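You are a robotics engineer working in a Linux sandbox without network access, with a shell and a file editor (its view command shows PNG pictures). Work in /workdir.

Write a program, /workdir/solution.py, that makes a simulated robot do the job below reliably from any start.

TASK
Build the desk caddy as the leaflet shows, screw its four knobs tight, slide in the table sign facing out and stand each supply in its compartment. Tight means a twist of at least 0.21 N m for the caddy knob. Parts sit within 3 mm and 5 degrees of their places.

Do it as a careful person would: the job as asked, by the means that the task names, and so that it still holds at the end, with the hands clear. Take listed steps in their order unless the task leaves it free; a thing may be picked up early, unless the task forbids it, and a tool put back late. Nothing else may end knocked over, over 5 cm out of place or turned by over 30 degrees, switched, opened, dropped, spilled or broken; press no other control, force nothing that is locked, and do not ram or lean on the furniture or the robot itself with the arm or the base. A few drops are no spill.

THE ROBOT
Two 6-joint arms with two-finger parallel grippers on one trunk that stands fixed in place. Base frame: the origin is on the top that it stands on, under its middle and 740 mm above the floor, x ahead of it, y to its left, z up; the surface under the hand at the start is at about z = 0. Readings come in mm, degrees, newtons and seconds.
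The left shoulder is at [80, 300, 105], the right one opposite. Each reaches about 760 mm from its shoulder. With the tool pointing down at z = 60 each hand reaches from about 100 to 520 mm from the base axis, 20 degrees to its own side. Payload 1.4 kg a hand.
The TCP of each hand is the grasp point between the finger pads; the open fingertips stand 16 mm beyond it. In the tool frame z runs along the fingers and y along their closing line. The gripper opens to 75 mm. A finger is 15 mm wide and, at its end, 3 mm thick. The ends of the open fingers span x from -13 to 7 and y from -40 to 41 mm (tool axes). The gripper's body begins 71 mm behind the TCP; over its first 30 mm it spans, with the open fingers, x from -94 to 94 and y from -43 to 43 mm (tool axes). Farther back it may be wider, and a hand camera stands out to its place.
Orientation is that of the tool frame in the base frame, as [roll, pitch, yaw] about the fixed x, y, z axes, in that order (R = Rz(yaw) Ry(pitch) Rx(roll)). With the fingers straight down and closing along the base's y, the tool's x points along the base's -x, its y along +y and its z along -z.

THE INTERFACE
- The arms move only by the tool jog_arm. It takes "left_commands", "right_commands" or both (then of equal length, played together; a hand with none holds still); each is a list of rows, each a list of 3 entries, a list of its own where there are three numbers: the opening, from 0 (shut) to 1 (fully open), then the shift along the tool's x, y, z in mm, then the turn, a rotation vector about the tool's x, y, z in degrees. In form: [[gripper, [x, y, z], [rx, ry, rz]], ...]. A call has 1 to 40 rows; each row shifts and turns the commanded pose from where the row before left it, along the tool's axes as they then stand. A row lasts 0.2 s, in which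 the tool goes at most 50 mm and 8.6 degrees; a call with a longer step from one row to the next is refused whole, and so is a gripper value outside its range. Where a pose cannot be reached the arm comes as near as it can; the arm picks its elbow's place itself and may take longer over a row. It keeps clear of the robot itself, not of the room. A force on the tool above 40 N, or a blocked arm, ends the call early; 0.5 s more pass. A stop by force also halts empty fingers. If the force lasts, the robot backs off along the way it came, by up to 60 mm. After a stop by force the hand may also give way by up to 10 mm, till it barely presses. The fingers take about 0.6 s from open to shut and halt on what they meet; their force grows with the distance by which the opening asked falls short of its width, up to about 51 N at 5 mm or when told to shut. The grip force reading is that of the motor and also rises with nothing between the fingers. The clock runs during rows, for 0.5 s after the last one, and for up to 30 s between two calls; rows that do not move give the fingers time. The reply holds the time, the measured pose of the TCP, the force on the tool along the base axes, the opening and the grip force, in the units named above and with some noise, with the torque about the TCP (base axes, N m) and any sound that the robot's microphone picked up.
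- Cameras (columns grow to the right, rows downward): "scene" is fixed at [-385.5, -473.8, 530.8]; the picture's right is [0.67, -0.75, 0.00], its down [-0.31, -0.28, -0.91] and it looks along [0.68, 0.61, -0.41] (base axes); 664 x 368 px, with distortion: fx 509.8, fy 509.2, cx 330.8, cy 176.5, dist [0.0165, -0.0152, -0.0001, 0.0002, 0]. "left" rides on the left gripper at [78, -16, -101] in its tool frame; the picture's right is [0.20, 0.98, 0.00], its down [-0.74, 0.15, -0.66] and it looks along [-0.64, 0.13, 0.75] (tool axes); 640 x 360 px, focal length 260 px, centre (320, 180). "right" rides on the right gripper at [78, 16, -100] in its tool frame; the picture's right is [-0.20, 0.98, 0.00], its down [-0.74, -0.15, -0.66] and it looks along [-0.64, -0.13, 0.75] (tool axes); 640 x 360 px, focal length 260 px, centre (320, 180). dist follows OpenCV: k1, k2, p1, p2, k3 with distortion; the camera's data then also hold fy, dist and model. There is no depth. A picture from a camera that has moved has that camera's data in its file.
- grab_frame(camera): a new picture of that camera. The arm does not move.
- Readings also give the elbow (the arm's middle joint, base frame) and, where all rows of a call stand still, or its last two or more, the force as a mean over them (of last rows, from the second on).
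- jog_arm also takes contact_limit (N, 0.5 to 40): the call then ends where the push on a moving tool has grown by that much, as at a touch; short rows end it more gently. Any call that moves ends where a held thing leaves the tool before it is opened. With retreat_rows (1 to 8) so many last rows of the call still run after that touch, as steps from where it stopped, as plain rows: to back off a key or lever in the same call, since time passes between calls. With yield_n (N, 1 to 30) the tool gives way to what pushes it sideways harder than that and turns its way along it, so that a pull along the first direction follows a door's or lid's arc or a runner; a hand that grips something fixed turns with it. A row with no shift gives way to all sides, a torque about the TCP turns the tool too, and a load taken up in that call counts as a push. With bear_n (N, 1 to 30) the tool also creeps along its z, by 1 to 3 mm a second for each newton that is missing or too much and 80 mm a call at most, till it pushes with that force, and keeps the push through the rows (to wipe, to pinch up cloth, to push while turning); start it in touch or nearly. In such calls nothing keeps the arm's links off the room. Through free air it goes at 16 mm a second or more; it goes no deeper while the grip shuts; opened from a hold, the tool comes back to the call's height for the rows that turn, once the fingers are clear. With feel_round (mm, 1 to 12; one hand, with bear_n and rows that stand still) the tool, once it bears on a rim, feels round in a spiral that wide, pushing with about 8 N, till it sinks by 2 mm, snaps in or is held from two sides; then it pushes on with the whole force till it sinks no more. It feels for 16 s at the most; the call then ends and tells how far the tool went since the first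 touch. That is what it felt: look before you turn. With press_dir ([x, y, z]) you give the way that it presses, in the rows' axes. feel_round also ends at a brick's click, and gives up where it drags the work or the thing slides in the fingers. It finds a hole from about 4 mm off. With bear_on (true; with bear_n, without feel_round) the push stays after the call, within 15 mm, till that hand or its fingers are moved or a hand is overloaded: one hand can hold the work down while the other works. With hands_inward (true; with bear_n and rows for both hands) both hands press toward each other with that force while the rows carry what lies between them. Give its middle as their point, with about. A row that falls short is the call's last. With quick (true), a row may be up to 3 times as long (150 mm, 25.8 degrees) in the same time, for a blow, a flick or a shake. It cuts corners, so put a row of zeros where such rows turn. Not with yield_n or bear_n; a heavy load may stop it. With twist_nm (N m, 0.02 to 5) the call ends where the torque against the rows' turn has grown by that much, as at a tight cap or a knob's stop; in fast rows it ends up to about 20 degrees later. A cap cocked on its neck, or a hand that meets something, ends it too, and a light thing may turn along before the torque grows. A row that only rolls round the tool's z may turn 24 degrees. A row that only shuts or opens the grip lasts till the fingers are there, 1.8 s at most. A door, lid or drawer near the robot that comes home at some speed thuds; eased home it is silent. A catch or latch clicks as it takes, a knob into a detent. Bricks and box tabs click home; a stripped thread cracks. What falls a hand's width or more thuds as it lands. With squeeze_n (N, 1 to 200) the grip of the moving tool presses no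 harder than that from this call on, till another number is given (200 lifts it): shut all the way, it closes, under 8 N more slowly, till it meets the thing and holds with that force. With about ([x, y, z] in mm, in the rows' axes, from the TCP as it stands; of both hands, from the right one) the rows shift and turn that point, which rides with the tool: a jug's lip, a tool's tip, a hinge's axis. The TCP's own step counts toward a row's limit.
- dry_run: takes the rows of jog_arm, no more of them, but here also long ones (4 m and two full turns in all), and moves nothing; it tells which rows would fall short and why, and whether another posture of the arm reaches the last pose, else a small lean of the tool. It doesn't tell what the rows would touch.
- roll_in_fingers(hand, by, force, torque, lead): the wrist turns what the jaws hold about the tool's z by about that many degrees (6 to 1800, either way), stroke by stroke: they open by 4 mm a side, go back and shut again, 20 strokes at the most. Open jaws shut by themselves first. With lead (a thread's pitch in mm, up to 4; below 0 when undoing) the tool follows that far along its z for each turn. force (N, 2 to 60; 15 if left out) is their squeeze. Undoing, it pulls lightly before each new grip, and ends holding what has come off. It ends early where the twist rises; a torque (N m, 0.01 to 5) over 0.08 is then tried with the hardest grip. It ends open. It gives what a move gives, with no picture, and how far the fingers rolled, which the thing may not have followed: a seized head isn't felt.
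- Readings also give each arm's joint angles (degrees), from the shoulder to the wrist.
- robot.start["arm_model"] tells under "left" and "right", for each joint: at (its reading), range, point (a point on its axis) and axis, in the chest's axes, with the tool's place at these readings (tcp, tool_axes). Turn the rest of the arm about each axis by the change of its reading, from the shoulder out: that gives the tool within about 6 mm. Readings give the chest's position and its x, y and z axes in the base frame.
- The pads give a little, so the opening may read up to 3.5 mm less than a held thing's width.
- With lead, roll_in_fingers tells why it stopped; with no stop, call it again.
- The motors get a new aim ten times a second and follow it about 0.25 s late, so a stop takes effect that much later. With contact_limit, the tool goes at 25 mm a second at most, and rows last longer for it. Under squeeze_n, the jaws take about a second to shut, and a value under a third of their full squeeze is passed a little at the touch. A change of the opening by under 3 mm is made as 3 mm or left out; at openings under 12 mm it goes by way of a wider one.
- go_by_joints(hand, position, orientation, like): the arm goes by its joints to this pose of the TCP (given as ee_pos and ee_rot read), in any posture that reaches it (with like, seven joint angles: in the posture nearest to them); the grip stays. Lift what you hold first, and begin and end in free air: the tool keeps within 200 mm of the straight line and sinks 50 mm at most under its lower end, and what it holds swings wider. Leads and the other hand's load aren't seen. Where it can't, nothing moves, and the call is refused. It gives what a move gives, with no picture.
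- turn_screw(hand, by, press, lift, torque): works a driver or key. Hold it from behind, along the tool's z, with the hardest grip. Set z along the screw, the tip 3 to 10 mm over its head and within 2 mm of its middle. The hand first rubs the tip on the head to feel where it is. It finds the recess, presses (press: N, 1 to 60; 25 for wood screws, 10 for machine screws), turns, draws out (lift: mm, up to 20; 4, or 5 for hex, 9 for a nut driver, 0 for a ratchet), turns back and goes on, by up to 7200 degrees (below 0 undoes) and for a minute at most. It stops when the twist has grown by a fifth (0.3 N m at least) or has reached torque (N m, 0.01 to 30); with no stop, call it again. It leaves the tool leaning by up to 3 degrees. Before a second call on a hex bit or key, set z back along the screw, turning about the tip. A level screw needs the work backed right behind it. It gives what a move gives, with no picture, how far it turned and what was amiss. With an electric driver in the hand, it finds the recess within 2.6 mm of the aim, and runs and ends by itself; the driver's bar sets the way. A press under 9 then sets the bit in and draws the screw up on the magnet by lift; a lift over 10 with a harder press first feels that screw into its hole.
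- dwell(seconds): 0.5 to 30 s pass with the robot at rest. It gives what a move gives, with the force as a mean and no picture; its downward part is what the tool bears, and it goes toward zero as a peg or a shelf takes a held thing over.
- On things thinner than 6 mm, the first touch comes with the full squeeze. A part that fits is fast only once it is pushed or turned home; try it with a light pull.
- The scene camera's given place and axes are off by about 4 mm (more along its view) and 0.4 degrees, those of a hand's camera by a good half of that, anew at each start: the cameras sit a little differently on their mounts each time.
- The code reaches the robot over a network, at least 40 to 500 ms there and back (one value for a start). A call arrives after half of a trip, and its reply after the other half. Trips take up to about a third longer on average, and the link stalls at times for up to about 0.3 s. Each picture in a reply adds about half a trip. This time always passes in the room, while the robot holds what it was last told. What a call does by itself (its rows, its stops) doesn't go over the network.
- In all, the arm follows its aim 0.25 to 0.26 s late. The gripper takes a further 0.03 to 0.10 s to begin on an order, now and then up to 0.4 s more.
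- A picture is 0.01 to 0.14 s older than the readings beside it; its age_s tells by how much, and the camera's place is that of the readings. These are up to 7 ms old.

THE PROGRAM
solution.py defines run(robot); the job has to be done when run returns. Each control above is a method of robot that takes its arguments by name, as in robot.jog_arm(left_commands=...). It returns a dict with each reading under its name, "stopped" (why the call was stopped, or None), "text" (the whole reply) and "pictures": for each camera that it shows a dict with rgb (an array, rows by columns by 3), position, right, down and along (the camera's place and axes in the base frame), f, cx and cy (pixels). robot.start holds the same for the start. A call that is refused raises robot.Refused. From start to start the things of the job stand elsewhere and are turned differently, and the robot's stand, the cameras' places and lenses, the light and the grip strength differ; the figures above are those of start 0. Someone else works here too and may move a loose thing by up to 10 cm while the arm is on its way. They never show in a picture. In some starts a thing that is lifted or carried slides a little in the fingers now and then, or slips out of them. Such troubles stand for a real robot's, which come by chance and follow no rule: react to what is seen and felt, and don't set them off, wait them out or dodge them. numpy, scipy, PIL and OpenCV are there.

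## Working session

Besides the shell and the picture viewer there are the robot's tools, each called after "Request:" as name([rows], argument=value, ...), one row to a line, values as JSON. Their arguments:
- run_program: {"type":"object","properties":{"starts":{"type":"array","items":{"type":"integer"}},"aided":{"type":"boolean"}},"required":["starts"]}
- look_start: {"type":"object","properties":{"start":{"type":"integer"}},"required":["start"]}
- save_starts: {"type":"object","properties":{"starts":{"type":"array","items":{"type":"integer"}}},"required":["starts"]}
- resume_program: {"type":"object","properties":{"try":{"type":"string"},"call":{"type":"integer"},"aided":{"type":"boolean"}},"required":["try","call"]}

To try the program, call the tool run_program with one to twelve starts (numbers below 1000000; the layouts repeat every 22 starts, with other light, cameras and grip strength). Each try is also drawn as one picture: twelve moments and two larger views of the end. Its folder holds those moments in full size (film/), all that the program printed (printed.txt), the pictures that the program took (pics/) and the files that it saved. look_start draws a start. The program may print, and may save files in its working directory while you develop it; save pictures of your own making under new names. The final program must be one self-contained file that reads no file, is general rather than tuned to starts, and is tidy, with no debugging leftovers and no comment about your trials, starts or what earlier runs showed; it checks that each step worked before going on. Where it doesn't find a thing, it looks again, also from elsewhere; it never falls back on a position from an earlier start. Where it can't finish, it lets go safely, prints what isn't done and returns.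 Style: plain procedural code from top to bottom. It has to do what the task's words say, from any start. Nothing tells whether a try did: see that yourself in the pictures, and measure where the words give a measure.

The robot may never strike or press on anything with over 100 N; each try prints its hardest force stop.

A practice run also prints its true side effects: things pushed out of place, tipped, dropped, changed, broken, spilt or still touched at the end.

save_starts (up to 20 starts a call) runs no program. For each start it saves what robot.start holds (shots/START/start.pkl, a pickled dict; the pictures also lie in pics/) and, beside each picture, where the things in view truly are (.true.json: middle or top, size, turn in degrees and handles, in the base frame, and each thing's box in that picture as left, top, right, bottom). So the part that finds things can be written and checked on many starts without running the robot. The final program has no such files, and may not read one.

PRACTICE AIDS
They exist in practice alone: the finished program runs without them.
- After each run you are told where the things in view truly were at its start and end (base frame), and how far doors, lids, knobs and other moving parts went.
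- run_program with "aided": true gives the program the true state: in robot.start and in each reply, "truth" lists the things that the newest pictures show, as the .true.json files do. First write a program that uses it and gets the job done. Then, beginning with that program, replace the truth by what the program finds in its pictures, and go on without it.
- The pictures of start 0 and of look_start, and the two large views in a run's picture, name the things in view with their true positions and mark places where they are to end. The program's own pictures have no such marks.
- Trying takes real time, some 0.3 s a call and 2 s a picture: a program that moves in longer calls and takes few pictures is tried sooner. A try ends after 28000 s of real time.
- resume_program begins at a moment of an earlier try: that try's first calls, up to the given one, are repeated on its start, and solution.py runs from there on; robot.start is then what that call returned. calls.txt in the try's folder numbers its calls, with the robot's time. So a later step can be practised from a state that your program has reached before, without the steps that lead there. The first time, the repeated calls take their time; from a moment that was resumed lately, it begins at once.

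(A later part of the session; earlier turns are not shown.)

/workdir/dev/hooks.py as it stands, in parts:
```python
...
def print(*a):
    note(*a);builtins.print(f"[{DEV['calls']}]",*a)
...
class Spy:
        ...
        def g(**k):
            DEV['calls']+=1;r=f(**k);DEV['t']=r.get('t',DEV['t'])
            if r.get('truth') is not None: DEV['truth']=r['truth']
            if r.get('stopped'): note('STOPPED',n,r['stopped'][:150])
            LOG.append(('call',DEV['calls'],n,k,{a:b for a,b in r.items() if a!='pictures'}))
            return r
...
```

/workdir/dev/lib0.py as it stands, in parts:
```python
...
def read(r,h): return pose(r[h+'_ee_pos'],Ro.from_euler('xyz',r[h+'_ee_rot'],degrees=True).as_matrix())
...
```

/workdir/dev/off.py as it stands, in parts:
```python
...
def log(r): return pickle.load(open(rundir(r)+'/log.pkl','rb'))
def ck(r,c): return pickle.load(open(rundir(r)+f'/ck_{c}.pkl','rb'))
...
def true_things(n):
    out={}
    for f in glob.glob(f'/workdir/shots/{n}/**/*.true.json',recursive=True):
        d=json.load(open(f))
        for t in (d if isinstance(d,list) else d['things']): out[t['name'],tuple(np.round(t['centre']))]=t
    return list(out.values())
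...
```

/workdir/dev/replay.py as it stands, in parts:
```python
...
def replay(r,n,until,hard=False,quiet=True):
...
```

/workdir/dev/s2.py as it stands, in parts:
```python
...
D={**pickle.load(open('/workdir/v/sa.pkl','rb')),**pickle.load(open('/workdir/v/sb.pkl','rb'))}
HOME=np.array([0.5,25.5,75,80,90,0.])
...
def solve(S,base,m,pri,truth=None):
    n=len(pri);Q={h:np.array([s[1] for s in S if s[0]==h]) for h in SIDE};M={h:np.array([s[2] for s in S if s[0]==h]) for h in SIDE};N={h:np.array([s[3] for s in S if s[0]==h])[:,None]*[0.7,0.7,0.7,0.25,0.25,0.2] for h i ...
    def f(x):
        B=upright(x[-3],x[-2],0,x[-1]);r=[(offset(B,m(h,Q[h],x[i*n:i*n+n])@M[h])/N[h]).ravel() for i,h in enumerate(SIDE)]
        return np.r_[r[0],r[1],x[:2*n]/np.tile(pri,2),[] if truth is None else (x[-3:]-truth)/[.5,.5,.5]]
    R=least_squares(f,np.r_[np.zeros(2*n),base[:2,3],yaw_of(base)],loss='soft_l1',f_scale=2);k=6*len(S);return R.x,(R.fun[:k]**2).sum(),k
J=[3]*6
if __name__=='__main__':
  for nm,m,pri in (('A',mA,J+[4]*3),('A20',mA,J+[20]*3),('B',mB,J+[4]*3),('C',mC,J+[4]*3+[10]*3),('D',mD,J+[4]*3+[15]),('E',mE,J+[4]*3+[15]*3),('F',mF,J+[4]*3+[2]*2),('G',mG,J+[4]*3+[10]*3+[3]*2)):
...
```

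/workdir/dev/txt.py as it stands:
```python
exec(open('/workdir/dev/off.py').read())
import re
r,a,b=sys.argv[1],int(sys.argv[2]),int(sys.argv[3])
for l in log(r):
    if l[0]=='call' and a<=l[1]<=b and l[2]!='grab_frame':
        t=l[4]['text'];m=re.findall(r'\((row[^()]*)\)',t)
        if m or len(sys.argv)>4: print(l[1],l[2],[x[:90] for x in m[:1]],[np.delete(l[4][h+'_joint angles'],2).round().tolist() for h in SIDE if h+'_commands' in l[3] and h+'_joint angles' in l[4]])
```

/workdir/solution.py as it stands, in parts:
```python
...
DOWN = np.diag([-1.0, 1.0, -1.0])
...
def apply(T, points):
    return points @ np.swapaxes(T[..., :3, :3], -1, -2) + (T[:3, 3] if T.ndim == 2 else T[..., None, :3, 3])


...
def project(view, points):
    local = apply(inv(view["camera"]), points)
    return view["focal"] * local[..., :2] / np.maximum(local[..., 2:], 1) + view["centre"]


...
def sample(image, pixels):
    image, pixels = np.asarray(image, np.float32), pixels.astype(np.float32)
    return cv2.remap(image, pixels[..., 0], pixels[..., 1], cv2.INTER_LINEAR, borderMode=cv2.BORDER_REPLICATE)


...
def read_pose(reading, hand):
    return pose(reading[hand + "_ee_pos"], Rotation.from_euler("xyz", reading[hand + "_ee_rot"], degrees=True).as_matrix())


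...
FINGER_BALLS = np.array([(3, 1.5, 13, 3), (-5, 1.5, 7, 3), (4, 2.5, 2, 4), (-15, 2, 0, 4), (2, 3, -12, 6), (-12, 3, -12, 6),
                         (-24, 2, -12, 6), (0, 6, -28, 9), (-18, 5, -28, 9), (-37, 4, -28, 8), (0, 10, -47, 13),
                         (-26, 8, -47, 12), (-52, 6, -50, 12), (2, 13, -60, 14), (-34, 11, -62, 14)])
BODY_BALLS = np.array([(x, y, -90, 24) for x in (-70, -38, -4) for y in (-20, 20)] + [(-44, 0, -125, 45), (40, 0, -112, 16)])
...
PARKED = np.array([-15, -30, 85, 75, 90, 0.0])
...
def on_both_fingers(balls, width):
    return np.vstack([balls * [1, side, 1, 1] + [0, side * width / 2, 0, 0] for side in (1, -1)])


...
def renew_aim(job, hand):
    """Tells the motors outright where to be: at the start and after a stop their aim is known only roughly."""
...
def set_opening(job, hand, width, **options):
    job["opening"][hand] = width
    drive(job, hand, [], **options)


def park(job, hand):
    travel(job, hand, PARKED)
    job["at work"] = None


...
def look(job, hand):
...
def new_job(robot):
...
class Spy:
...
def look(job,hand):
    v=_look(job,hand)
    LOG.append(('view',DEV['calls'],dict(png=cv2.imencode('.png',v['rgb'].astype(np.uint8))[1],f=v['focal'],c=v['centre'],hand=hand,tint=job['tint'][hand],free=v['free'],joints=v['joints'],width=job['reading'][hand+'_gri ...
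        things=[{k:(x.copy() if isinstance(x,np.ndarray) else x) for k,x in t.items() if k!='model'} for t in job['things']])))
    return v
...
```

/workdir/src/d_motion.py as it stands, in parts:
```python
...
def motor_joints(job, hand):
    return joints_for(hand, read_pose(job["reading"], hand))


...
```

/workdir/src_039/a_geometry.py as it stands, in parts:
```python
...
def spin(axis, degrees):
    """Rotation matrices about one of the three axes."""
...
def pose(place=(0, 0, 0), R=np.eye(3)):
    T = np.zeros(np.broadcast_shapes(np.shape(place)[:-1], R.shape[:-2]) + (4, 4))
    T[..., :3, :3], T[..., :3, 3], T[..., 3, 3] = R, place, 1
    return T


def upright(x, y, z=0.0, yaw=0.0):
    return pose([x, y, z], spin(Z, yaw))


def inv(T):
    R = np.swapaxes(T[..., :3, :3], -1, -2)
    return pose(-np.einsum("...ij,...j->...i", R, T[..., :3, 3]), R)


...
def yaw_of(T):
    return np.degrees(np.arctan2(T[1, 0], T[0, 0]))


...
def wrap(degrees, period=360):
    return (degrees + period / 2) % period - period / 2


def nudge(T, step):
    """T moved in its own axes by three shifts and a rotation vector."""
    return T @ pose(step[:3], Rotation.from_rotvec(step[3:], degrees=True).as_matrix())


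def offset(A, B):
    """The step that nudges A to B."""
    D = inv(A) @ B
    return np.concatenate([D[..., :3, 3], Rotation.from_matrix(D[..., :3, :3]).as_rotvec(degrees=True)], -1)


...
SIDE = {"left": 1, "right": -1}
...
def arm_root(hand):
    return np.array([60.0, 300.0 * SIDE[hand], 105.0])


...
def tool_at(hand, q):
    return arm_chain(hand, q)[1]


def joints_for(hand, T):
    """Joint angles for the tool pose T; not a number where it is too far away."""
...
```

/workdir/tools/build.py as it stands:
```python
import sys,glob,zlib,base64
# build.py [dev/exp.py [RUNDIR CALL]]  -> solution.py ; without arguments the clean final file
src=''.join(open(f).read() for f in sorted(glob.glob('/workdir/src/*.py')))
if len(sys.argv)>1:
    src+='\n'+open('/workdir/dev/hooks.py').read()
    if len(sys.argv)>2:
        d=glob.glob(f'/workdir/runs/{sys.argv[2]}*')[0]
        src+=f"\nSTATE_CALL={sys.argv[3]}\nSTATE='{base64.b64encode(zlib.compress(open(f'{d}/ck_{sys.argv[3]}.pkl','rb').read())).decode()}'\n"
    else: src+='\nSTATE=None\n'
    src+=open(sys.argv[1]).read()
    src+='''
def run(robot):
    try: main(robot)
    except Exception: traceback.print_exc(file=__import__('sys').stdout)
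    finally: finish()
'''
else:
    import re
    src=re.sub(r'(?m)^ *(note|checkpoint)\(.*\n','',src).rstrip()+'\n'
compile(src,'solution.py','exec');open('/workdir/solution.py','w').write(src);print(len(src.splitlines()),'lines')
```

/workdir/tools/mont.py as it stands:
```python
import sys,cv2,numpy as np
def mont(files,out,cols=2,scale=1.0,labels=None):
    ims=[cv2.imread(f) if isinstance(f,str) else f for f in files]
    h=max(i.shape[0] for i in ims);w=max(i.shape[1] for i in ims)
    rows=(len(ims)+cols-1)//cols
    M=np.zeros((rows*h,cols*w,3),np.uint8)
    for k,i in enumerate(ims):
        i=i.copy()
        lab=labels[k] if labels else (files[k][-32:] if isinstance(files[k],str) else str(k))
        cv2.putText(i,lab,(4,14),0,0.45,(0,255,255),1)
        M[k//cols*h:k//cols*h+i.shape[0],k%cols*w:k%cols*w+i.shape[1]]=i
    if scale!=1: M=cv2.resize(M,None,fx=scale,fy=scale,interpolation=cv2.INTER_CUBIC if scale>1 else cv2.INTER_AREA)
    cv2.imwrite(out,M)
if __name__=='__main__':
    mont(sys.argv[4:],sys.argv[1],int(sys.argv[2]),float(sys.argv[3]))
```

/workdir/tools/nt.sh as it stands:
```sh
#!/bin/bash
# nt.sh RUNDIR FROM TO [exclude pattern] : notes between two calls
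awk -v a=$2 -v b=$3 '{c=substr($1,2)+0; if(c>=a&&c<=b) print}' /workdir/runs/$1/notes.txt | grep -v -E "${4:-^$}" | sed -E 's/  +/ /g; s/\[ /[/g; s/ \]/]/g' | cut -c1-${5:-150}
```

```bash
cd /workdir; cat > /tmp/q.py <<'E'
exec(open('/workdir/dev/s2.py').read().split("if __name__")[0])
def mH(h,q,e): return pose(e[6:9],Rotation.from_rotvec([e[9],e[10],0],degrees=True).as_matrix())@tool_at(h,q+e[:6])@pose(R=Rotation.from_rotvec([e[11],e[12],0],degrees=True).as_matrix())
for nm,m,pri in (('F',mF,[.7,1,1,3,3,3]+[15]*3+[2]*2),('H',mH,[.7,1,1,3,3,3]+[15]*3+[2]*2+[1]*2)):
    for r,(S,base,err,mount) in D.items():
        t=[t for t in true_things(r.split('start')[1]) if 'base' in t['name']][0];tr=np.r_[t['centre'][:2],yaw_of(base)+wrap(t['yaw']-yaw_of(base),90)]
        x,c,k=solve(S,base,m,pri,tr);n=len(pri)
        print(nm,r[-3:],f'{c:5.0f}',x[:n].round(1),x[n:2*n].round(1),'home err',[(m(h,HOME,x[i*n:i*n+n])-tool_at(h,HOME))[:3,3].round().tolist() for i,h in enumerate(SIDE)])
E
python3 /tmp/q.py | sed -E 's/  +/ /g'; python3 dev/txt.py 040_start282 1230 1236; tools/nt.sh 040_start282 1222 1237 "lag|signs" 130
```

```text
F 269 51 [-0. 0.9 0.4 2.7 -1.5 0.1 14.3 4. -5.3 0.2 -1.3] [ 0.4 0.8 -0.6 5. 0.8 -0.3 20.3 -1.5 -10.4 -0.8 -1.2] home err [[-1.0, -1.0, 1.0], [-1.0, -0.0, 4.0]]
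F 281 68 [-0.3 0. 0.2 -1.4 -0.4 1.3 -4.2 2.6 -2.1 0.6 -0.5] [ -0.1 1. 0.7 2.9 -2.5 1.9 18.8 -11.4 -4.3 -1. -1.1] home err [[-0.0, 1.0, 2.0], [2.0, -1.0, 4.0]]
F 282 1115 [ 0.4 0.2 -0.6 2.9 1.7 -0.1 10.6 -3.1 -3. -0.4 -0.5] [ 0.4 -0.1 -0.3 3.7 -0.5 -3.1 12.6 -4.1 -3.3 -1.1 0.1] home err [[-0.0, 1.0, 2.0], [-1.0, -0.0, 7.0]]
F 267 671 [ 0.2 -0.1 0. 1.2 0.5 -1.8 3.8 -1.2 -2.6 -0. -0.3] [ 0.2 0.7 0.1 -3. -0.3 2.9 -7.6 -5.3 -4.5 -0.4 -1.1] home err [[-2.0, 0.0, 1.0], [3.0, 0.0, -1.0]]
F 284 65 [-0.3 0.3 0.6 2.1 -1.3 -0.1 14.6 3.4 -6.3 0.9 -1.4] [ 0.3 0.7 -0.5 1.3 -0.8 -0.1 5.8 -2.1 -5.9 0. -0.9] home err [[1.0, -1.0, 6.0], [1.0, 2.0, -1.0]]
F 271 51 [ 0.5 0.7 -0.3 2.4 3.1 -0.6 7. -6.2 -6.5 0. -1.2] [-0. 0.5 0. -2.4 -1.1 -2.8 -7.9 -1.7 -2.1 -0.2 -1. ] home err [[-4.0, 0.0, 2.0], [0.0, -0.0, 1.0]]
F 272 79 [-0.2 0.2 -0.3 -0.4 -0.7 -4. -0.9 2.2 -7.1 1.1 -1. ] [ 0.3 -0.1 0.8 -0.6 -0.8 -0.3 2.5 -2.2 -1.2 -0.2 -0.6] home err [[-0.0, 2.0, 5.0], [1.0, 2.0, 2.0]]
F 283 57 [-0.1 1. -0.2 -0.8 -1.4 -1.7 -2.6 1.3 -4.4 0.3 -1.3] [ 0.3 0.2 -0.9 -3.5 1.6 -1.9 -15.9 2.3 -2.8 -0.4 -0.2] home err [[-1.0, -2.0, 1.0], [2.0, -1.0, 1.0]]
H 269 20 [-0.4 0.7 0.1 3.1 -1.7 -0.1 14. 3.5 -7.2 0.5 -1.3 -0.4 -0.4] [ 0.3 0.8 0.4 4.1 0.7 -0.4 18.6 -1.5 -6.6 -0.8 -1.1 0.4 -0.1] home err [[-2.0, -0.0, 3.0], [-2.0, -1.0, 3.0]]
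H 281 42 [-0.3 0.3 0.3 -1.7 -0.7 1.1 -4.7 2.5 -1.4 0.4 -0.5 -0.5 -0.2] [ -0.2 1. 0.9 2.7 -2.7 1.8 18.3 -11.2 -3.3 -0.9 -1. 0.2 -0.3] home err [[0.0, 1.0, 0.0], [2.0, -1.0, 2.0]]
H 282 1098 [ 0.1 0.4 -0.4 2.7 1.6 -0.5 12.4 -3.4 -3.5 -0.3 -0.9 -0.3 -0.2] [ 0.3 -0. -0.3 3.5 -0.7 -3. 12.3 -5. -3.2 -1.2 0. 0.2 0.2] home err [[1.0, 2.0, 2.0], [-1.0, -1.0, 7.0]]
H 267 666 [-0.1 0. -0.2 1.4 0.4 -2. 4.2 -1.5 -4.4 0.1 -0.5 -0.4 -0.4] [ 0. 0.7 -0.2 -2.7 -0.4 2.8 -8.8 -5.2 -5.6 -0.5 -1.1 0.2 -0. ] home err [[-2.0, 2.0, 1.0], [1.0, -1.0, 0.0]]
H 284 25 [-0.5 0.5 0.5 2.3 -1.3 -0.3 12.6 2.2 -5.2 0.8 -1.2 -0.3 -0.3] [-0.1 0.3 0.3 0.7 -1.2 -0.4 6.1 -1.9 -5.3 -0.2 -1. 0.5 -0.2] home err [[-1.0, 0.0, 5.0], [0.0, 1.0, 0.0]]
H 271 29 [ 0.4 0.7 -0. 2. 2.9 -0.7 5.6 -5.1 -5. 0.2 -1.1 -0.3 -0.1] [-0.2 0.5 0. -2.5 -1.5 -2.9 -8. -1.9 -3.2 -0.4 -0.9 0.4 -0.3] home err [[-5.0, 1.0, 2.0], [1.0, -0.0, 0.0]]
H 272 21 [-0.6 0.5 -0.4 -0.1 -0.9 -4.2 -2.3 0.2 -7. 0.8 -1.1 -0.5 -0.2] [-0.1 -0.1 0.1 -0.1 -0.9 -0.7 0.9 -1.6 -3.6 -0.3 -0.4 0.4 -0. ] home err [[-2.0, 2.0, 3.0], [0.0, 1.0, 1.0]]
H 283 21 [-0.4 0.8 -0.1 -0.9 -1.6 -2.1 -3.1 -0. -3.5 0.2 -1.1 -0.4 -0.1] [ 0. 0.1 -1. -2.9 1.5 -1.9 -16.2 5.1 -3.4 -0.3 -0.2 0.6 -0.3] home err [[-1.0, -1.0, 0.0], [-1.0, 0.0, 1.0]]
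1235 jog_arm ["row 10: the arm would meet the robot's body; short by 3.0 mm and 7.0 degrees"] [[-67.0, -30.0, 131.0, 74.0, 88.0, -6.0]]
[1224 1839s] in hand knob 0.9 0.79 [0.88 0.51 0.18 -0.31 1.16 -0.] [0.88 0.51 0.18 -0.31 1.16 -0.]
[1227 1844s] locate caddy 0.83 0.76 [0.48 -1.73 -0.3 -0.22 -0.44 -0.03]
[1227 1844s] in hand knob 0.86 0.8 [0.09 0.02 -0.08 0.11 -0.12 0.] [0.97 0.52 0.1 -0.2 1.04 0.]
[1227 1844s] CHECKPOINT over the seat knob
[1230 1847s] locate caddy 0.83 0.76 [-0.01 -0.05 0.06 -0.1 -0.13 0.28]
[1230 1847s] in hand knob 0.88 0.75 [0.01 -0.04 0.07 0.06 -0.23 -0.] [0.94 0.48 0.21 -0.19 0.87 -0.]
[1230 1847s] line up miss [-1.1 0.39 -0.07 0.54 0.18 -0.24]
[1232 1849s] locate caddy 0.82 0.74 [-0.05 0.44 0.01 0.04 0.05 -0.05]
[1232 1849s] in hand knob 0.82 0.81 [0.01 -0. -0.03 0.3 -0.27 0.] [0.94 0.51 0.14 0.1 0.77 0.]
[1232 1849s] line up miss [0.29 0.09 0.17 -0.06 -0.21 0.1]
[1233 1851s] lower 2.0 [0.38 0.03 6.03 -0.31 -0.47 -0.] [0.2, 1.9, 6.1]
[1234 1853s] jiggle [0.05 -0.26 6.09 -0.28 -0.9 0.18]
[1235 1856s] Trouble: a pose is out of reach
[1237 1859s] CHECKPOINT before knob
[1237 1859s] Trouble: no hand can turn the knob
```

```bash
cd /workdir; cat > dev/s3.py <<'E'
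exec(open('/workdir/dev/s2.py').read().split("if __name__")[0])
rv=lambda v:Rotation.from_rotvec(v,degrees=True).as_matrix();sn=lambda a:np.sin(np.radians(a))
NAMES='toolrx toolry tx ty tz c2 c3 c4 c5 roll lateral tiltx tilty g1 g5 g6 scale'.split()
def model(h,q,e,g):
    s=SIDE[h];q=np.atleast_2d(q);G=dict(zip(NAMES,g));pitch=q[:,1]+q[:,2]+q[:,3]-180;fore=sn(q[:,1]+q[:,2]-14)
    d=np.c_[G['g1']*q[:,0]/90,G['c2']*(sn(q[:,1])+.6*fore-.4*sn(pitch)),G['c3']*(fore-.5*sn(pitch)),G['c4']*sn(pitch),G['c5']*sn(q[:,4]-90)+G['g5']*sn(q[:,5]),G['g6']*q[:,5]/90]
    sw=spin(Z,-s*q[:,0]);root=pose(arm_root(h))
    pre=root@pose(sw[...,Y]*s*G['lateral'],rv(sw[...,X]*s*G['roll']+[s*G['tiltx'],G['tilty'],0]))@inv(root)
    return pose(e[6:9])@pre@tool_at(h,q+e[:6]+d)@pose([G['tx'],s*G['ty'],G['tz']],rv([s*G['toolrx'],G['toolry'],0]))
RUNS=[r for r in D if r[-3:] not in('282','267')]
PRI=np.array([.7,1,1,3,3,3]+[15]*3)
def resid(r,x,g):
    S=D[r][0];B=upright(x[18],x[19],0,x[20]);out=[]
    for i,h in enumerate(SIDE):
        Q=np.array([s[1] for s in S if s[0]==h]);M=np.array([s[2] for s in S if s[0]==h]).copy();N=np.array([s[3] for s in S if s[0]==h])[:,None]*[0.7,0.7,0.7,0.25,0.25,0.2]
        cam=D[r][3][h];C=inv(cam)@M;C[:,:3,3]*=1+g[-1]/100;M=cam@C
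        out.append((offset(B,model(h,Q,x[9*i:9*i+9],g)@M)/N).ravel())
    return np.concatenate(out)
def fitall(free):
    idx=[NAMES.index(n) for n in free];g=np.zeros(len(NAMES));X_={r:np.r_[np.zeros(18),D[r][1][:2,3],yaw_of(D[r][1])] for r in RUNS}
    for it in range(4):
        H=np.eye(len(idx))/25;b=-g[idx]/25;keep={}
        for r in RUNS:
            x=X_[r];f=resid(r,x,g);Jx=np.array([(resid(r,x+1e-3*e,g)-f)/1e-3 for e in np.eye(21)]).T;Jg=np.array([(resid(r,x,g+1e-3*np.eye(len(g))[i])-f)/1e-3 for i in idx]).reshape(len(idx),len(f)).T
            P=np.diag(np.r_[np.tile(1/PRI**2,2),0,0,0]);A=np.linalg.inv(Jx.T@Jx+P);bx=-Jx.T@f-P@x;K=Jg.T@Jx@A
            H+=Jg.T@Jg-K@Jx.T@Jg;b+=-Jg.T@f-K@bx;keep[r]=A,bx,Jx.T@Jg
        dg=np.linalg.solve(H,b) if idx else np.zeros(0);g[idx]+=dg
        for r,(A,bx,C) in keep.items(): X_[r]=X_[r]+A@(bx-C@dg)
    print([round((resid(r,X_[r],g)**2).sum()) for r in RUNS],dict(zip(free,g[idx].round(2).tolist())));return g,X_
if __name__=='__main__':
    fitall([])
    for n in NAMES: fitall([n])
    for n in NAMES[2:]: fitall(['toolrx','toolry',n])
    fitall(NAMES)
E
python3 dev/s3.py
```

```text
[134, 121, 141, 95, 138, 101] {}
[95, 91, 95, 75, 77, 53] {'toolrx': -0.54}
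[142, 114, 135, 94, 129, 93] {'toolry': -0.16}
[134, 122, 124, 92, 129, 90] {'tx': -1.11}
[132, 116, 137, 98, 137, 98] {'ty': 0.65}
[118, 114, 126, 90, 108, 86] {'tz': -3.29}
[135, 117, 143, 93, 142, 98] {'c2': 0.17}
[133, 113, 142, 99, 134, 100] {'c3': 0.39}
[132, 104, 142, 100, 133, 96] {'c4': -0.48}
[128, 128, 129, 88, 102, 98] {'c5': -0.41}
[127, 109, 137, 89, 134, 94] {'roll': 0.55}
[129, 118, 142, 93, 140, 95] {'lateral': -1.25}
[112, 94, 143, 85, 118, 92] {'tiltx': 0.69}
[60, 82, 74, 52, 97, 67] {'tilty': -1.1}
[134, 121, 141, 95, 138, 101] {'g1': -0.01}
[140, 126, 126, 89, 123, 87] {'g5': 0.17}
[135, 120, 140, 95, 138, 99] {'g6': -0.05}
[137, 115, 127, 89, 131, 88] {'scale': 0.64}
[98, 89, 91, 74, 75, 51] {'toolrx': -0.52, 'toolry': -0.06, 'tx': -0.35}
[100, 87, 94, 70, 68, 50] {'toolrx': -0.57, 'toolry': -0.11, 'ty': -0.61}
[90, 88, 92, 70, 69, 51] {'toolrx': -0.49, 'toolry': -0.03, 'tz': -1.76}
[101, 83, 94, 73, 77, 50] {'toolrx': -0.52, 'toolry': -0.1, 'c2': 0.12}
[100, 83, 94, 74, 74, 52] {'toolrx': -0.52, 'toolry': -0.09, 'c3': 0.27}
[99, 83, 94, 74, 73, 52] {'toolrx': -0.52, 'toolry': -0.08, 'c4': -0.22}
[92, 94, 94, 69, 62, 54] {'toolrx': -0.51, 'toolry': -0.01, 'c5': -0.26}
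[92, 80, 83, 64, 69, 44] {'toolrx': -0.53, 'toolry': -0.11, 'roll': 0.58}
[89, 85, 86, 66, 67, 46] {'toolrx': -0.56, 'toolry': -0.11, 'lateral': -2.23}
[72, 66, 84, 59, 55, 50] {'toolrx': -0.52, 'toolry': -0.12, 'tiltx': 0.72}
[37, 52, 31, 35, 44, 30] {'toolrx': -0.43, 'toolry': -0.19, 'tilty': -1.03}
[99, 87, 93, 74, 73, 51] {'toolrx': -0.53, 'toolry': -0.1, 'g1': 0.11}
[96, 93, 88, 61, 73, 49] {'toolrx': -0.53, 'toolry': 0.12, 'g5': 0.22}
[100, 86, 93, 73, 75, 51] {'toolrx': -0.53, 'toolry': -0.1, 'g6': -0.02}
[99, 86, 92, 72, 77, 50] {'toolrx': -0.51, 'toolry': -0.07, 'scale': 0.18}
[20, 42, 23, 21, 26, 24] {'toolrx': -0.39, 'toolry': 0.06, 'tx': -0.35, 'ty': -0.27, 'tz': 0.92, 'c2': 0.37, 'c3': 0.3, 'c4': -0.34, 'c5': -0.51, 'roll': -0.06, 'lateral': 0.13, 'tiltx': 0.23, 'tilty': -1.09, 'g1': -0.11, 'g5': 0.05, 'g6': 0.03, 'scale': 0.04}
```

```bash
cd /workdir; cat > /tmp/q.py <<'E'
exec(open('/workdir/dev/replay.py').read())
for n in (269,267,283):
    s=pickle.load(open(f'/workdir/shots/{n}/start.pkl','rb'));m=s['arm_model']['left'];k=[k for k in m if isinstance(m[k],list) and isinstance(m[k][0],dict)]
    print(n,[np.round(j['range'],1).tolist() for j in (m[k[0]] if k else [])] or m)
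def rows_q(hand,q0,rows):
    T=tool_at(hand,q0);out=[]
    for g,a,b in rows: T=nudge(T,np.r_[a,b]);out.append(joints_for(hand,T))
    return np.array(out)
import re
L={l[1]:l for l in log('040_start269') if l[0]=='call'}
for c,k in ((209,208),(210,208),(211,208),(304,303),(306,303),(308,307),(320,319),(321,319),(322,319)):
    job=ck('040_start269',k);Q=rows_q('left',job['aim']['left']+job['lead']['left'],L[c][3]['left_commands']);bad=[int(x) for x in re.findall(r'\d+',L[c][4]['text'].split('(')[0])]
    print(c,'bad',bad,Q[np.array(bad)-1][:,3].round(1),'first',Q[bad[0]-1].round(),'ok max q4',np.delete(Q,np.array(bad)-1,0)[:,3].max().round(1),'aim-now',(job['aim']['left']-motor_joints(job,'left')).round(1))
E
python3 /tmp/q.py
```

```text
269 {'at': [0.54, 25.31, 0.0, 77.01, 78.35, 89.58, 0.55], 'range': [[-148.0, 173.0], [-88.0, 118.0], [0.0, 0.0], [2.0, 175.0], [-88.0, 88.0], [2.0, 178.0], [-118.0, 118.0]], 'point': [[60.0, 300.0, -40.9], [80.0, 299.8, 0.0], [80.0, 299.8, 0.0], [192.9, 298.7, 238.7], [445.0, 296.3, 245.0], [483.6, 296.0, 170.6], [443.7, 296.1, 135.7]], 'axis': [[0.0, 0.0, -1.0], [0.0095, 1.0, 0.0], [0.0, 0.0, 0.0], [0.0095, 1.0, 0.0], [0.0095, 1.0, 0.0], [0.9999, -0.0095, -0.0118], [0.0119, 0.0073, 0.9999]], 'slides': [False, False, False, False, False, False, False], 'tcp': [398.2, 295.1, 5.3], 'tool_axes': [[-0.9999, -0.0002, 0.0119], [-0.0003, 1.0, -0.0073], [-0.0119, -0.0073, -0.9999]]}
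267 {'at': [0.47, 25.54, 0.0, 73.58, 81.8, 89.57, 0.61], 'range': [[-148.0, 173.0], [-88.0, 118.0], [0.0, 0.0], [2.0, 175.0], [-88.0, 88.0], [2.0, 178.0], [-118.0, 118.0]], 'point': [[60.0, 300.0, -40.9], [80.0, 299.8, 0.0], [80.0, 299.8, 0.0], [193.8, 298.9, 238.2], [445.2, 296.8, 258.7], [483.5, 296.5, 184.0], [443.5, 296.6, 149.4]], 'axis': [[0.0, 0.0, -1.0], [0.0082, 1.0, 0.0], [0.0, 0.0, 0.0], [0.0082, 1.0, 0.0], [0.0082, 1.0, 0.0], [0.9998, -0.0082, -0.0161], [0.0161, 0.0073, 0.9998]], 'slides': [False, False, False, False, False, False, False], 'tcp': [397.4, 295.5, 19.1], 'tool_axes': [[-0.9999, -0.0025, 0.0161], [-0.0026, 1.0, -0.0073], [-0.0161, -0.0073, -0.9998]]}
283 {'at': [0.55, 25.47, 0.0, 74.31, 81.45, 89.47, 0.62], 'range': [[-148.0, 173.0], [-88.0, 118.0], [0.0, 0.0], [2.0, 175.0], [-88.0, 88.0], [2.0, 178.0], [-118.0, 118.0]], 'point': [[60.0, 300.0, -40.9], [80.0, 299.8, 0.0], [80.0, 299.8, 0.0], [193.5, 298.7, 238.4], [445.2, 296.3, 255.9], [483.1, 295.9, 181.0], [442.8, 296.0, 146.6]], 'axis': [[0.0, 0.0, -1.0], [0.0096, 1.0, 0.0], [0.0, 0.0, 0.0], [0.0096, 1.0, 0.0], [0.0096, 1.0, 0.0], [0.9997, -0.0096, -0.0215], [0.0216, 0.009, 0.9997]], 'slides': [False, False, False, False, False, False, False], 'tcp': [396.0, 294.8, 16.6], 'tool_axes': [[-0.9998, -0.0012, 0.0216], [-0.0014, 1.0, -0.009], [-0.0216, -0.009, -0.9997]]}
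209 bad [26, 27, 28, 29, 30, 31, 32, 33] [88.4 88.4 88.4 88.4 88.4 88.4 88.4 88.4] first [-77.   3. 113.  88.  63.  45.] ok max q4 87.4 aim-now [-0.1 -0.6  0.4 -0.5  0.2 -0. ]
210 bad [21] [88.1] first [-78.  -5. 118.  88.  62. -11.] ok max q4 86.6 aim-now [-0.1 -0.6  0.4 -0.5  0.2 -0. ]
211 bad [34] [88.4] first [-51.   7. 121.  88.  53.  64.] ok max q4 86.9 aim-now [-0.1 -0.6  0.4 -0.5  0.2 -0. ]
304 bad [18] [88.4] first [ 83.  -1. 116.  88. 116.  73.] ok max q4 88.4 aim-now [-0.1 -0.5  0.5 -0.7 -0.1  0.2]
306 bad [10] [88.4] first [ 63.   5. 112.  88. 110.  52.] ok max q4 88.4 aim-now [-0.1 -0.5  0.5 -0.7 -0.1  0.2]
308 bad [15] [88.3] first [ 86.  -6. 115.  88. 129.  61.] ok max q4 88.4 aim-now [ 0.1  0.   0.3 -0.3 -0.2  0.2]
320 bad [15] [88.1] first [ 63. -18. 120.  88.  99. -22.] ok max q4 88.4 aim-now [-0.  -0.1  0.2 -0.1  0.1  0.2]
321 bad [19, 23, 25, 32] [88.4 88.4 88.4 88.4] first [ 94. -28. 114.  88. 122.   3.] ok max q4 88.4 aim-now [-0.  -0.1  0.2 -0.1  0.1  0.2]
322 bad [5] [88.4] first [  5.  -5. 123.  88. 100.  17.] ok max q4 88.4 aim-now [-0.  -0.1  0.2 -0.1  0.1  0.2]
```

```bash
cd /workdir; grep -n "def finger_model" -B12 -A12 src/b_models.py; python3 -c "
import cv2,glob
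for f in sorted(glob.glob('runs/040_start269/film/*'))[:2]: print(f,cv2.imread(f).shape)"; ls runs/040_start269/pics | head -5; ls runs/040_start269/pics | wc -l; ls runs/040_start269/pics | grep -c scene
```

```text
50-
51-def joined(parts):
52-    """One model from (model, pose) pairs that are turned by quarter turns only."""
53-    boxes, cylinders = [], []
54-    for model, T in parts:
55-        for lo, hi, colour in zip(apply(T, model["low"]), apply(T, model["high"]), model["colours"]):
56-            boxes.append([*np.c_[lo, hi].ravel().round(3), colour])
57-        for x, y, radius, z0, z1, colour in model["cylinders"]:
58-            cylinders.append([*apply(T, np.array([x, y, 0]))[:2], radius, z0 + T[2, 3], z1 + T[2, 3], colour])
59-    return make_model(boxes, cylinders, step=3.0)
60-
61-
62:def finger_model(width):
63-    """Both fingers at this opening and the gripper's body, in the tool frame."""
64-    tip, knee, shoulder = (7.06, 2.08, 13.37), (7.96, 6.43, -14.79), (9.02, 21.45, -53.51)
65-    end, far_knee, far_top = (2.97, 0, 17.01), (-9.22, 0, 10.79), (-44.91, 0, -40.53)
66-    lower = [tip, knee, end, far_knee, (7.06, 0, 13.4), (7.96, 0, -14.8), (-27, 0, -14.8), (-27, 3, -14.8)]
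67-    upper = [knee, shoulder, far_top, (7.96, 0, -14.8), (-27, 0, -14.8), (14, 0, -68), (14, 26, -66), (-50, 0, -68)]
68-    hulls, lines = [], []
69-    for s in (1, -1):
70-        flip, shift = np.array([1, s, 1]), np.array([0, s * width / 2, 0])
71-        hulls += [np.array(corners) * flip + shift for corners in (lower, upper)]
72-        lines += list(np.array([(tip, knee), (knee, shoulder), (far_knee, far_top)]) * flip + shift)
73-    hulls.append([(x, y, z) for x in (-60, 12) for y in (-36, 36) for z in (-110, -70)])
74-    return make_model(hulls=hulls, lines=lines)
runs/040_start269/film/00_0s.png (400, 640, 3)
runs/040_start269/film/01_21s.png (400, 640, 3)
000_left.json
000_left.png
000_right.json
000_right.png
000_scene.json
172
2
```

```bash
cd /workdir; python3 - <<'E'
import cv2,glob,numpy as np
fs=sorted(glob.glob('runs/040_start282/film/*'))
ims=[cv2.imread(f) for f in fs]
cv2.imwrite('v/v2.png',np.vstack([np.hstack(ims[i:i+3]) for i in (3,6,9)]))
E
```

```text
(no output)
```

View /workdir/v/v2.png

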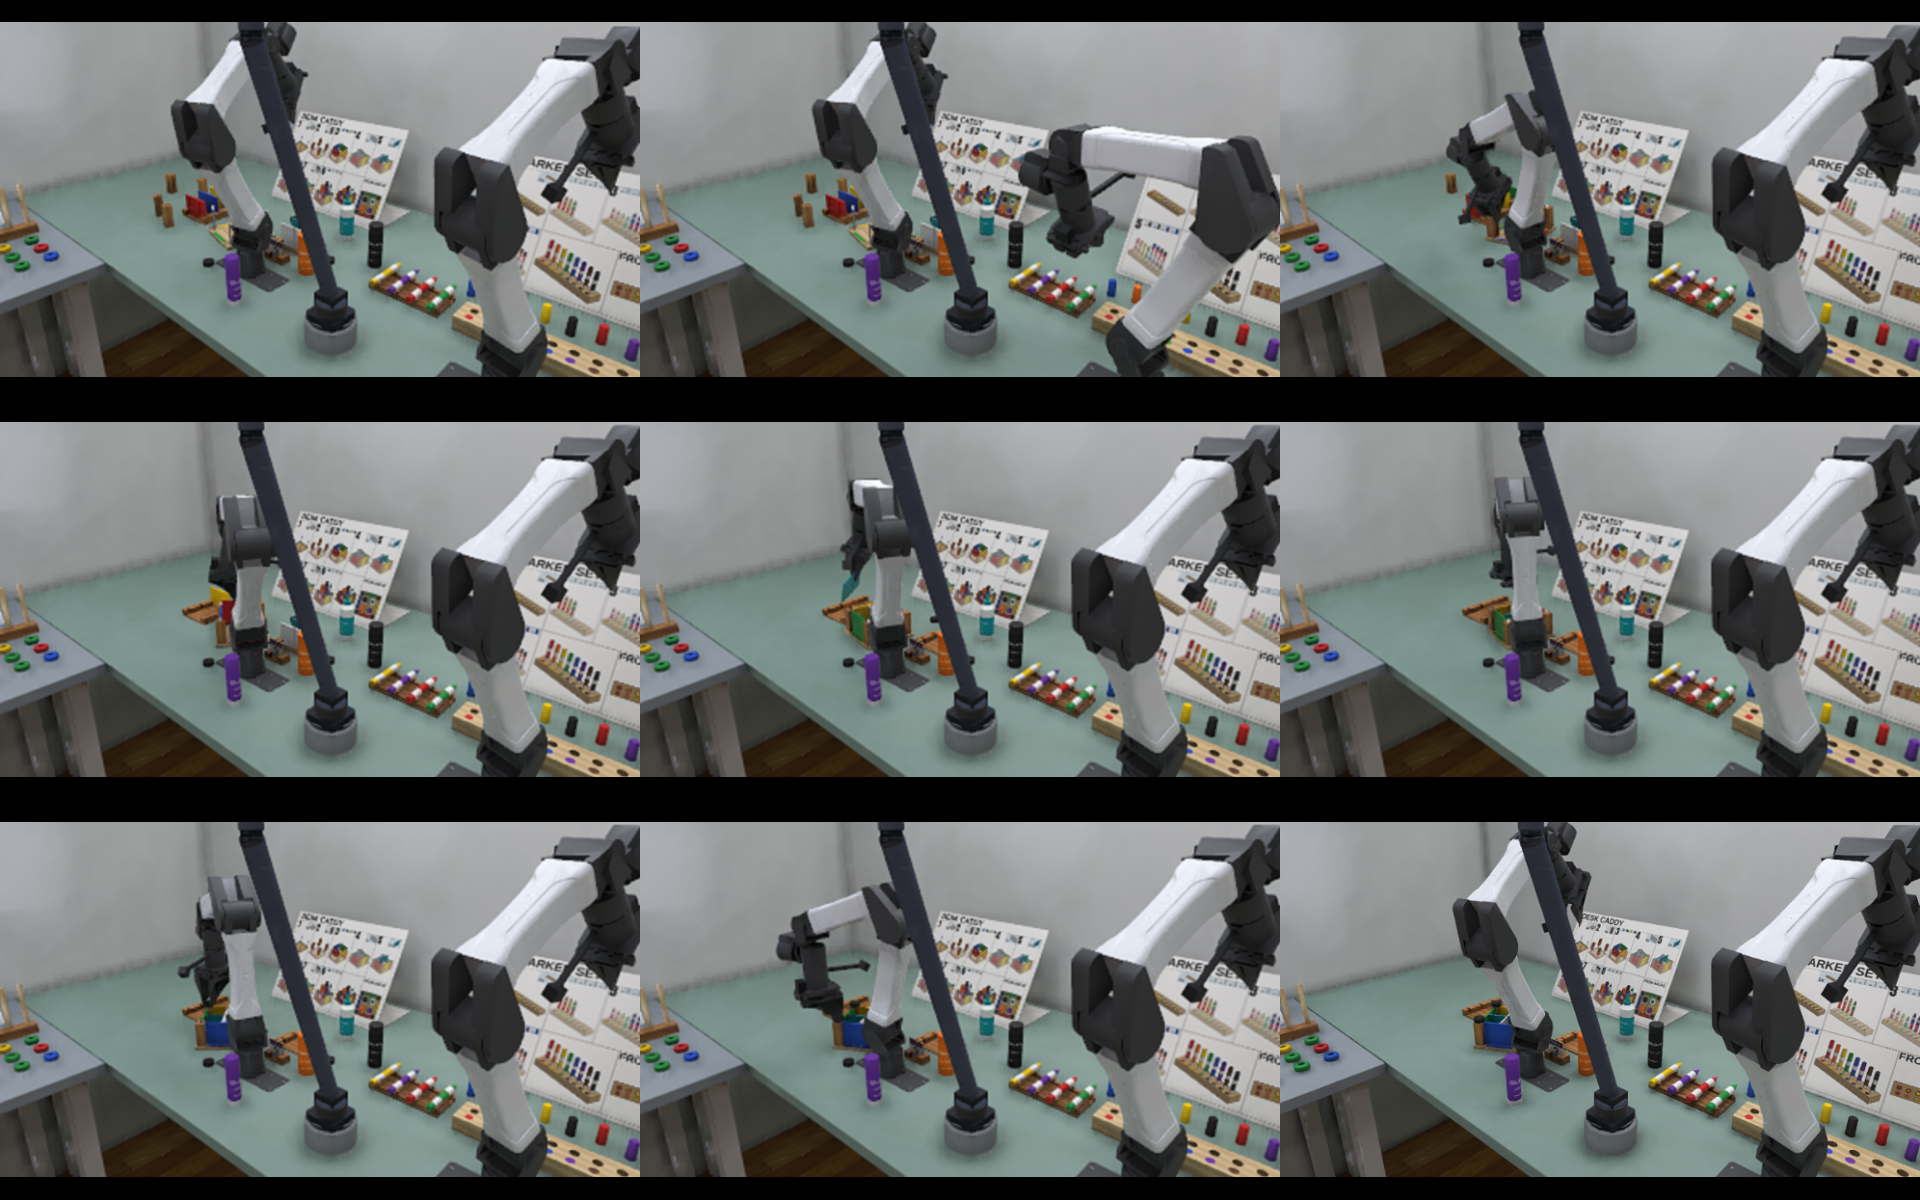

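```bash
cd /workdir; cp solution.py v/solution_040.py; cat > dev/m5.py <<'E'
def main(robot):
    job=new_job(Spy(robot));out=[]
    for h in SIDE: set_opening(job,h,75);park(job,h)
    target=np.array([330,130,230.])
    for k,(yaw,direction) in enumerate(((0,(0,1,0)),(0,(-.35,.94,.25)),(-90,(0,1,0)))):
        T=pose(target,spin(Z,yaw-25)@DOWN);ql=joints_for('left',T);aim=apply(T,np.array([-40,0,-55.]));d=spin(Z,-25)@np.array(direction)
        q=job['random'].uniform([-60,-65,30,-60,20,-110],[140,75,145,82,160,110],(400000,6));tools=tool_at('right',q);C=tools@job['mount']['right']
        loc=apply(inv(C),aim[None])[:,0];ok=(np.abs(loc[:,0])<.5*loc[:,2])&(loc[:,1]/loc[:,2]>-.6)&(loc[:,1]/loc[:,2]<-.2)&(tools[:,2,3]>170)&(tools[:,0,3]<380)&(tools[:,0,3]>150)&(np.linalg.norm(tools[:,:3,3]-aim,axis=1)>170)
        cost=np.linalg.norm(C[:,:3,3]-(aim-260*d/np.linalg.norm(d)),axis=1)+1e4*~ok;qr=q[cost.argmin()]
        job['aim']['left']=ql;job['aim']['right']=qr
        renew_aim(job,'left');renew_aim(job,'right');set_opening(job,'left',44,rest=5)
        v=look(job,'right');print(cost.min(),ql.round(),qr.round())
        out.append((v['rgb'],v['camera'],v['focal'],v['centre'],read_pose(job['reading'],'left')))
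        job['aim']['right']=PARKED;renew_aim(job,'right')
    pickle.dump(out,open('side.pkl','wb'))
E
python3 tools/build.py dev/m5.py; grep -n "^import\|^from" solution.py
```

```text
2327 lines
6:import cv2
7:import numpy as np
8:from scipy import ndimage
9:from scipy.optimize import least_squares
10:from scipy.spatial import ConvexHull, KDTree
11:from scipy.spatial.transform import Rotation
2266:import pickle,time,base64,zlib,traceback
2269:import builtins
```

Request:
run_program(starts=[0])

```text
start 0: the program ran to its end; ended at 28 s after 23 calls; force stops 0; side effects: none; picture: runs/043_start0/film.png
truly, at the start (base frame, mm): caddy base middle [263.0, 215.0, 40.0], turned 87.0 degrees; corner post middle [325.0, 504.0, 33.0], turned 103.0 degrees; yellow caddy wall middle [294.0, 405.0, 36.0], turned -90.0 degrees; green caddy wall middle [338.0, 405.0, 36.0], turned -90.0 degrees; blue caddy wall middle [250.0, 405.0, 36.0], turned -90.0 degrees; lower divider middle [255.0, 45.0, 35.0], turned -90.0 degrees; upper divider middle [295.0, 45.0, 35.0], turned -90.0 degrees; table sign middle [190.0, 45.0, 30.0], turned -90.0 degrees; crayon tube middle [364.0, 60.0, 51.0], turned 76.0 degrees; glue stick middle [125.0, -156.0, 55.0], turned -11.0 degrees; glue bottle middle [73.0, 125.0, 65.0], turned -99.0 degrees; pencil tube middle [219.0, -61.0, 56.0], turned 62.0 degrees; caddy knob middle [404.0, 351.0, 7.0], turned 82.0 degrees; caddy knob middle [400.0, 182.0, 7.0], turned 50.0 degrees; caddy knob middle [140.0, -47.0, 7.0], turned 47.0 degrees; caddy knob middle [373.0, -66.0, 7.0], turned 137.0 degrees
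truly, at the end (base frame, mm): caddy base middle [263.0, 215.0, 40.0], turned 87.0 degrees; corner post middle [325.0, 504.0, 33.0], turned 103.0 degrees; yellow caddy wall middle [294.0, 405.0, 36.0], turned -90.0 degrees; green caddy wall middle [338.0, 405.0, 36.0], turned -90.0 degrees; blue caddy wall middle [250.0, 405.0, 36.0], turned -90.0 degrees; lower divider middle [255.0, 45.0, 35.0], turned -90.0 degrees; upper divider middle [295.0, 45.0, 35.0], turned -90.0 degrees; table sign middle [190.0, 45.0, 30.0], turned -90.0 degrees; glue stick middle [125.0, -156.0, 55.0], turned -11.0 degrees; glue bottle middle [73.0, 125.0, 65.0], turned -99.0 degrees; pencil tube middle [219.0, -61.0, 56.0], turned 62.0 degrees; caddy knob middle [404.0, 351.0, 7.0], turned 82.0 degrees; caddy knob middle [400.0, 182.0, 7.0], turned 50.0 degrees; caddy knob middle [140.0, -47.0, 7.0], turned 47.0 degrees; leaflet middle [546.0, 242.0, 133.0], turned -93.0 degrees; green marker middle [293.0, -355.0, 20.0], turned -90.0 degrees
[12] 22.027757225072936 [ 31.  30.  42. 109.  90.   6.] [23. -1. 91. 51. 50. 17.]
[17] 35.849790179933215 [ 31.  30.  42. 109.  90.   6.] [ 17. -21. 135. -31.  43.   2.]
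[22] 33.20683046436728 [ 40.  18.  58. 103.  90. -75.] [ 24. -25. 111.  38.  52.  16.]
```

```bash
cd /workdir; cp v/solution_040.py solution.py; cat > /tmp/q.py <<'E'
exec(open('/workdir/dev/off.py').read())
out=pickle.load(open('/workdir/runs/043_start0/side.pkl','rb'));ims=[]
for rgb,C,f,c,T in out:
    v=dict(rgb=rgb,camera=C,focal=f,centre=c);side=len(ims)<2
    a,z=np.arange(-150,110,.45) if side else np.arange(-130,130,.45),np.arange(-200,50,.45);A,Z_=np.meshgrid(a,z)
    P=np.stack([A,0*A,Z_],-1) if side else np.stack([0*A-44,A,Z_],-1)
    im=(255*(sample(rgb,project(v,apply(T,P.reshape(-1,3)).reshape(P.shape)))/255)**.6).astype(np.uint8)[...,::-1].copy()
    for x,y,zz,r in np.vstack([on_both_fingers(FINGER_BALLS,44),BODY_BALLS]): cv2.circle(im,(int(((x if side else y)-a[0])/.45),int((zz-z[0])/.45)),int(r/.45),(0,255,255),1)
    ims.append(im)
cv2.imwrite('/workdir/v/v2.png',np.hstack(ims))
E
python3 /tmp/q.py
```

```text
(no output)
```

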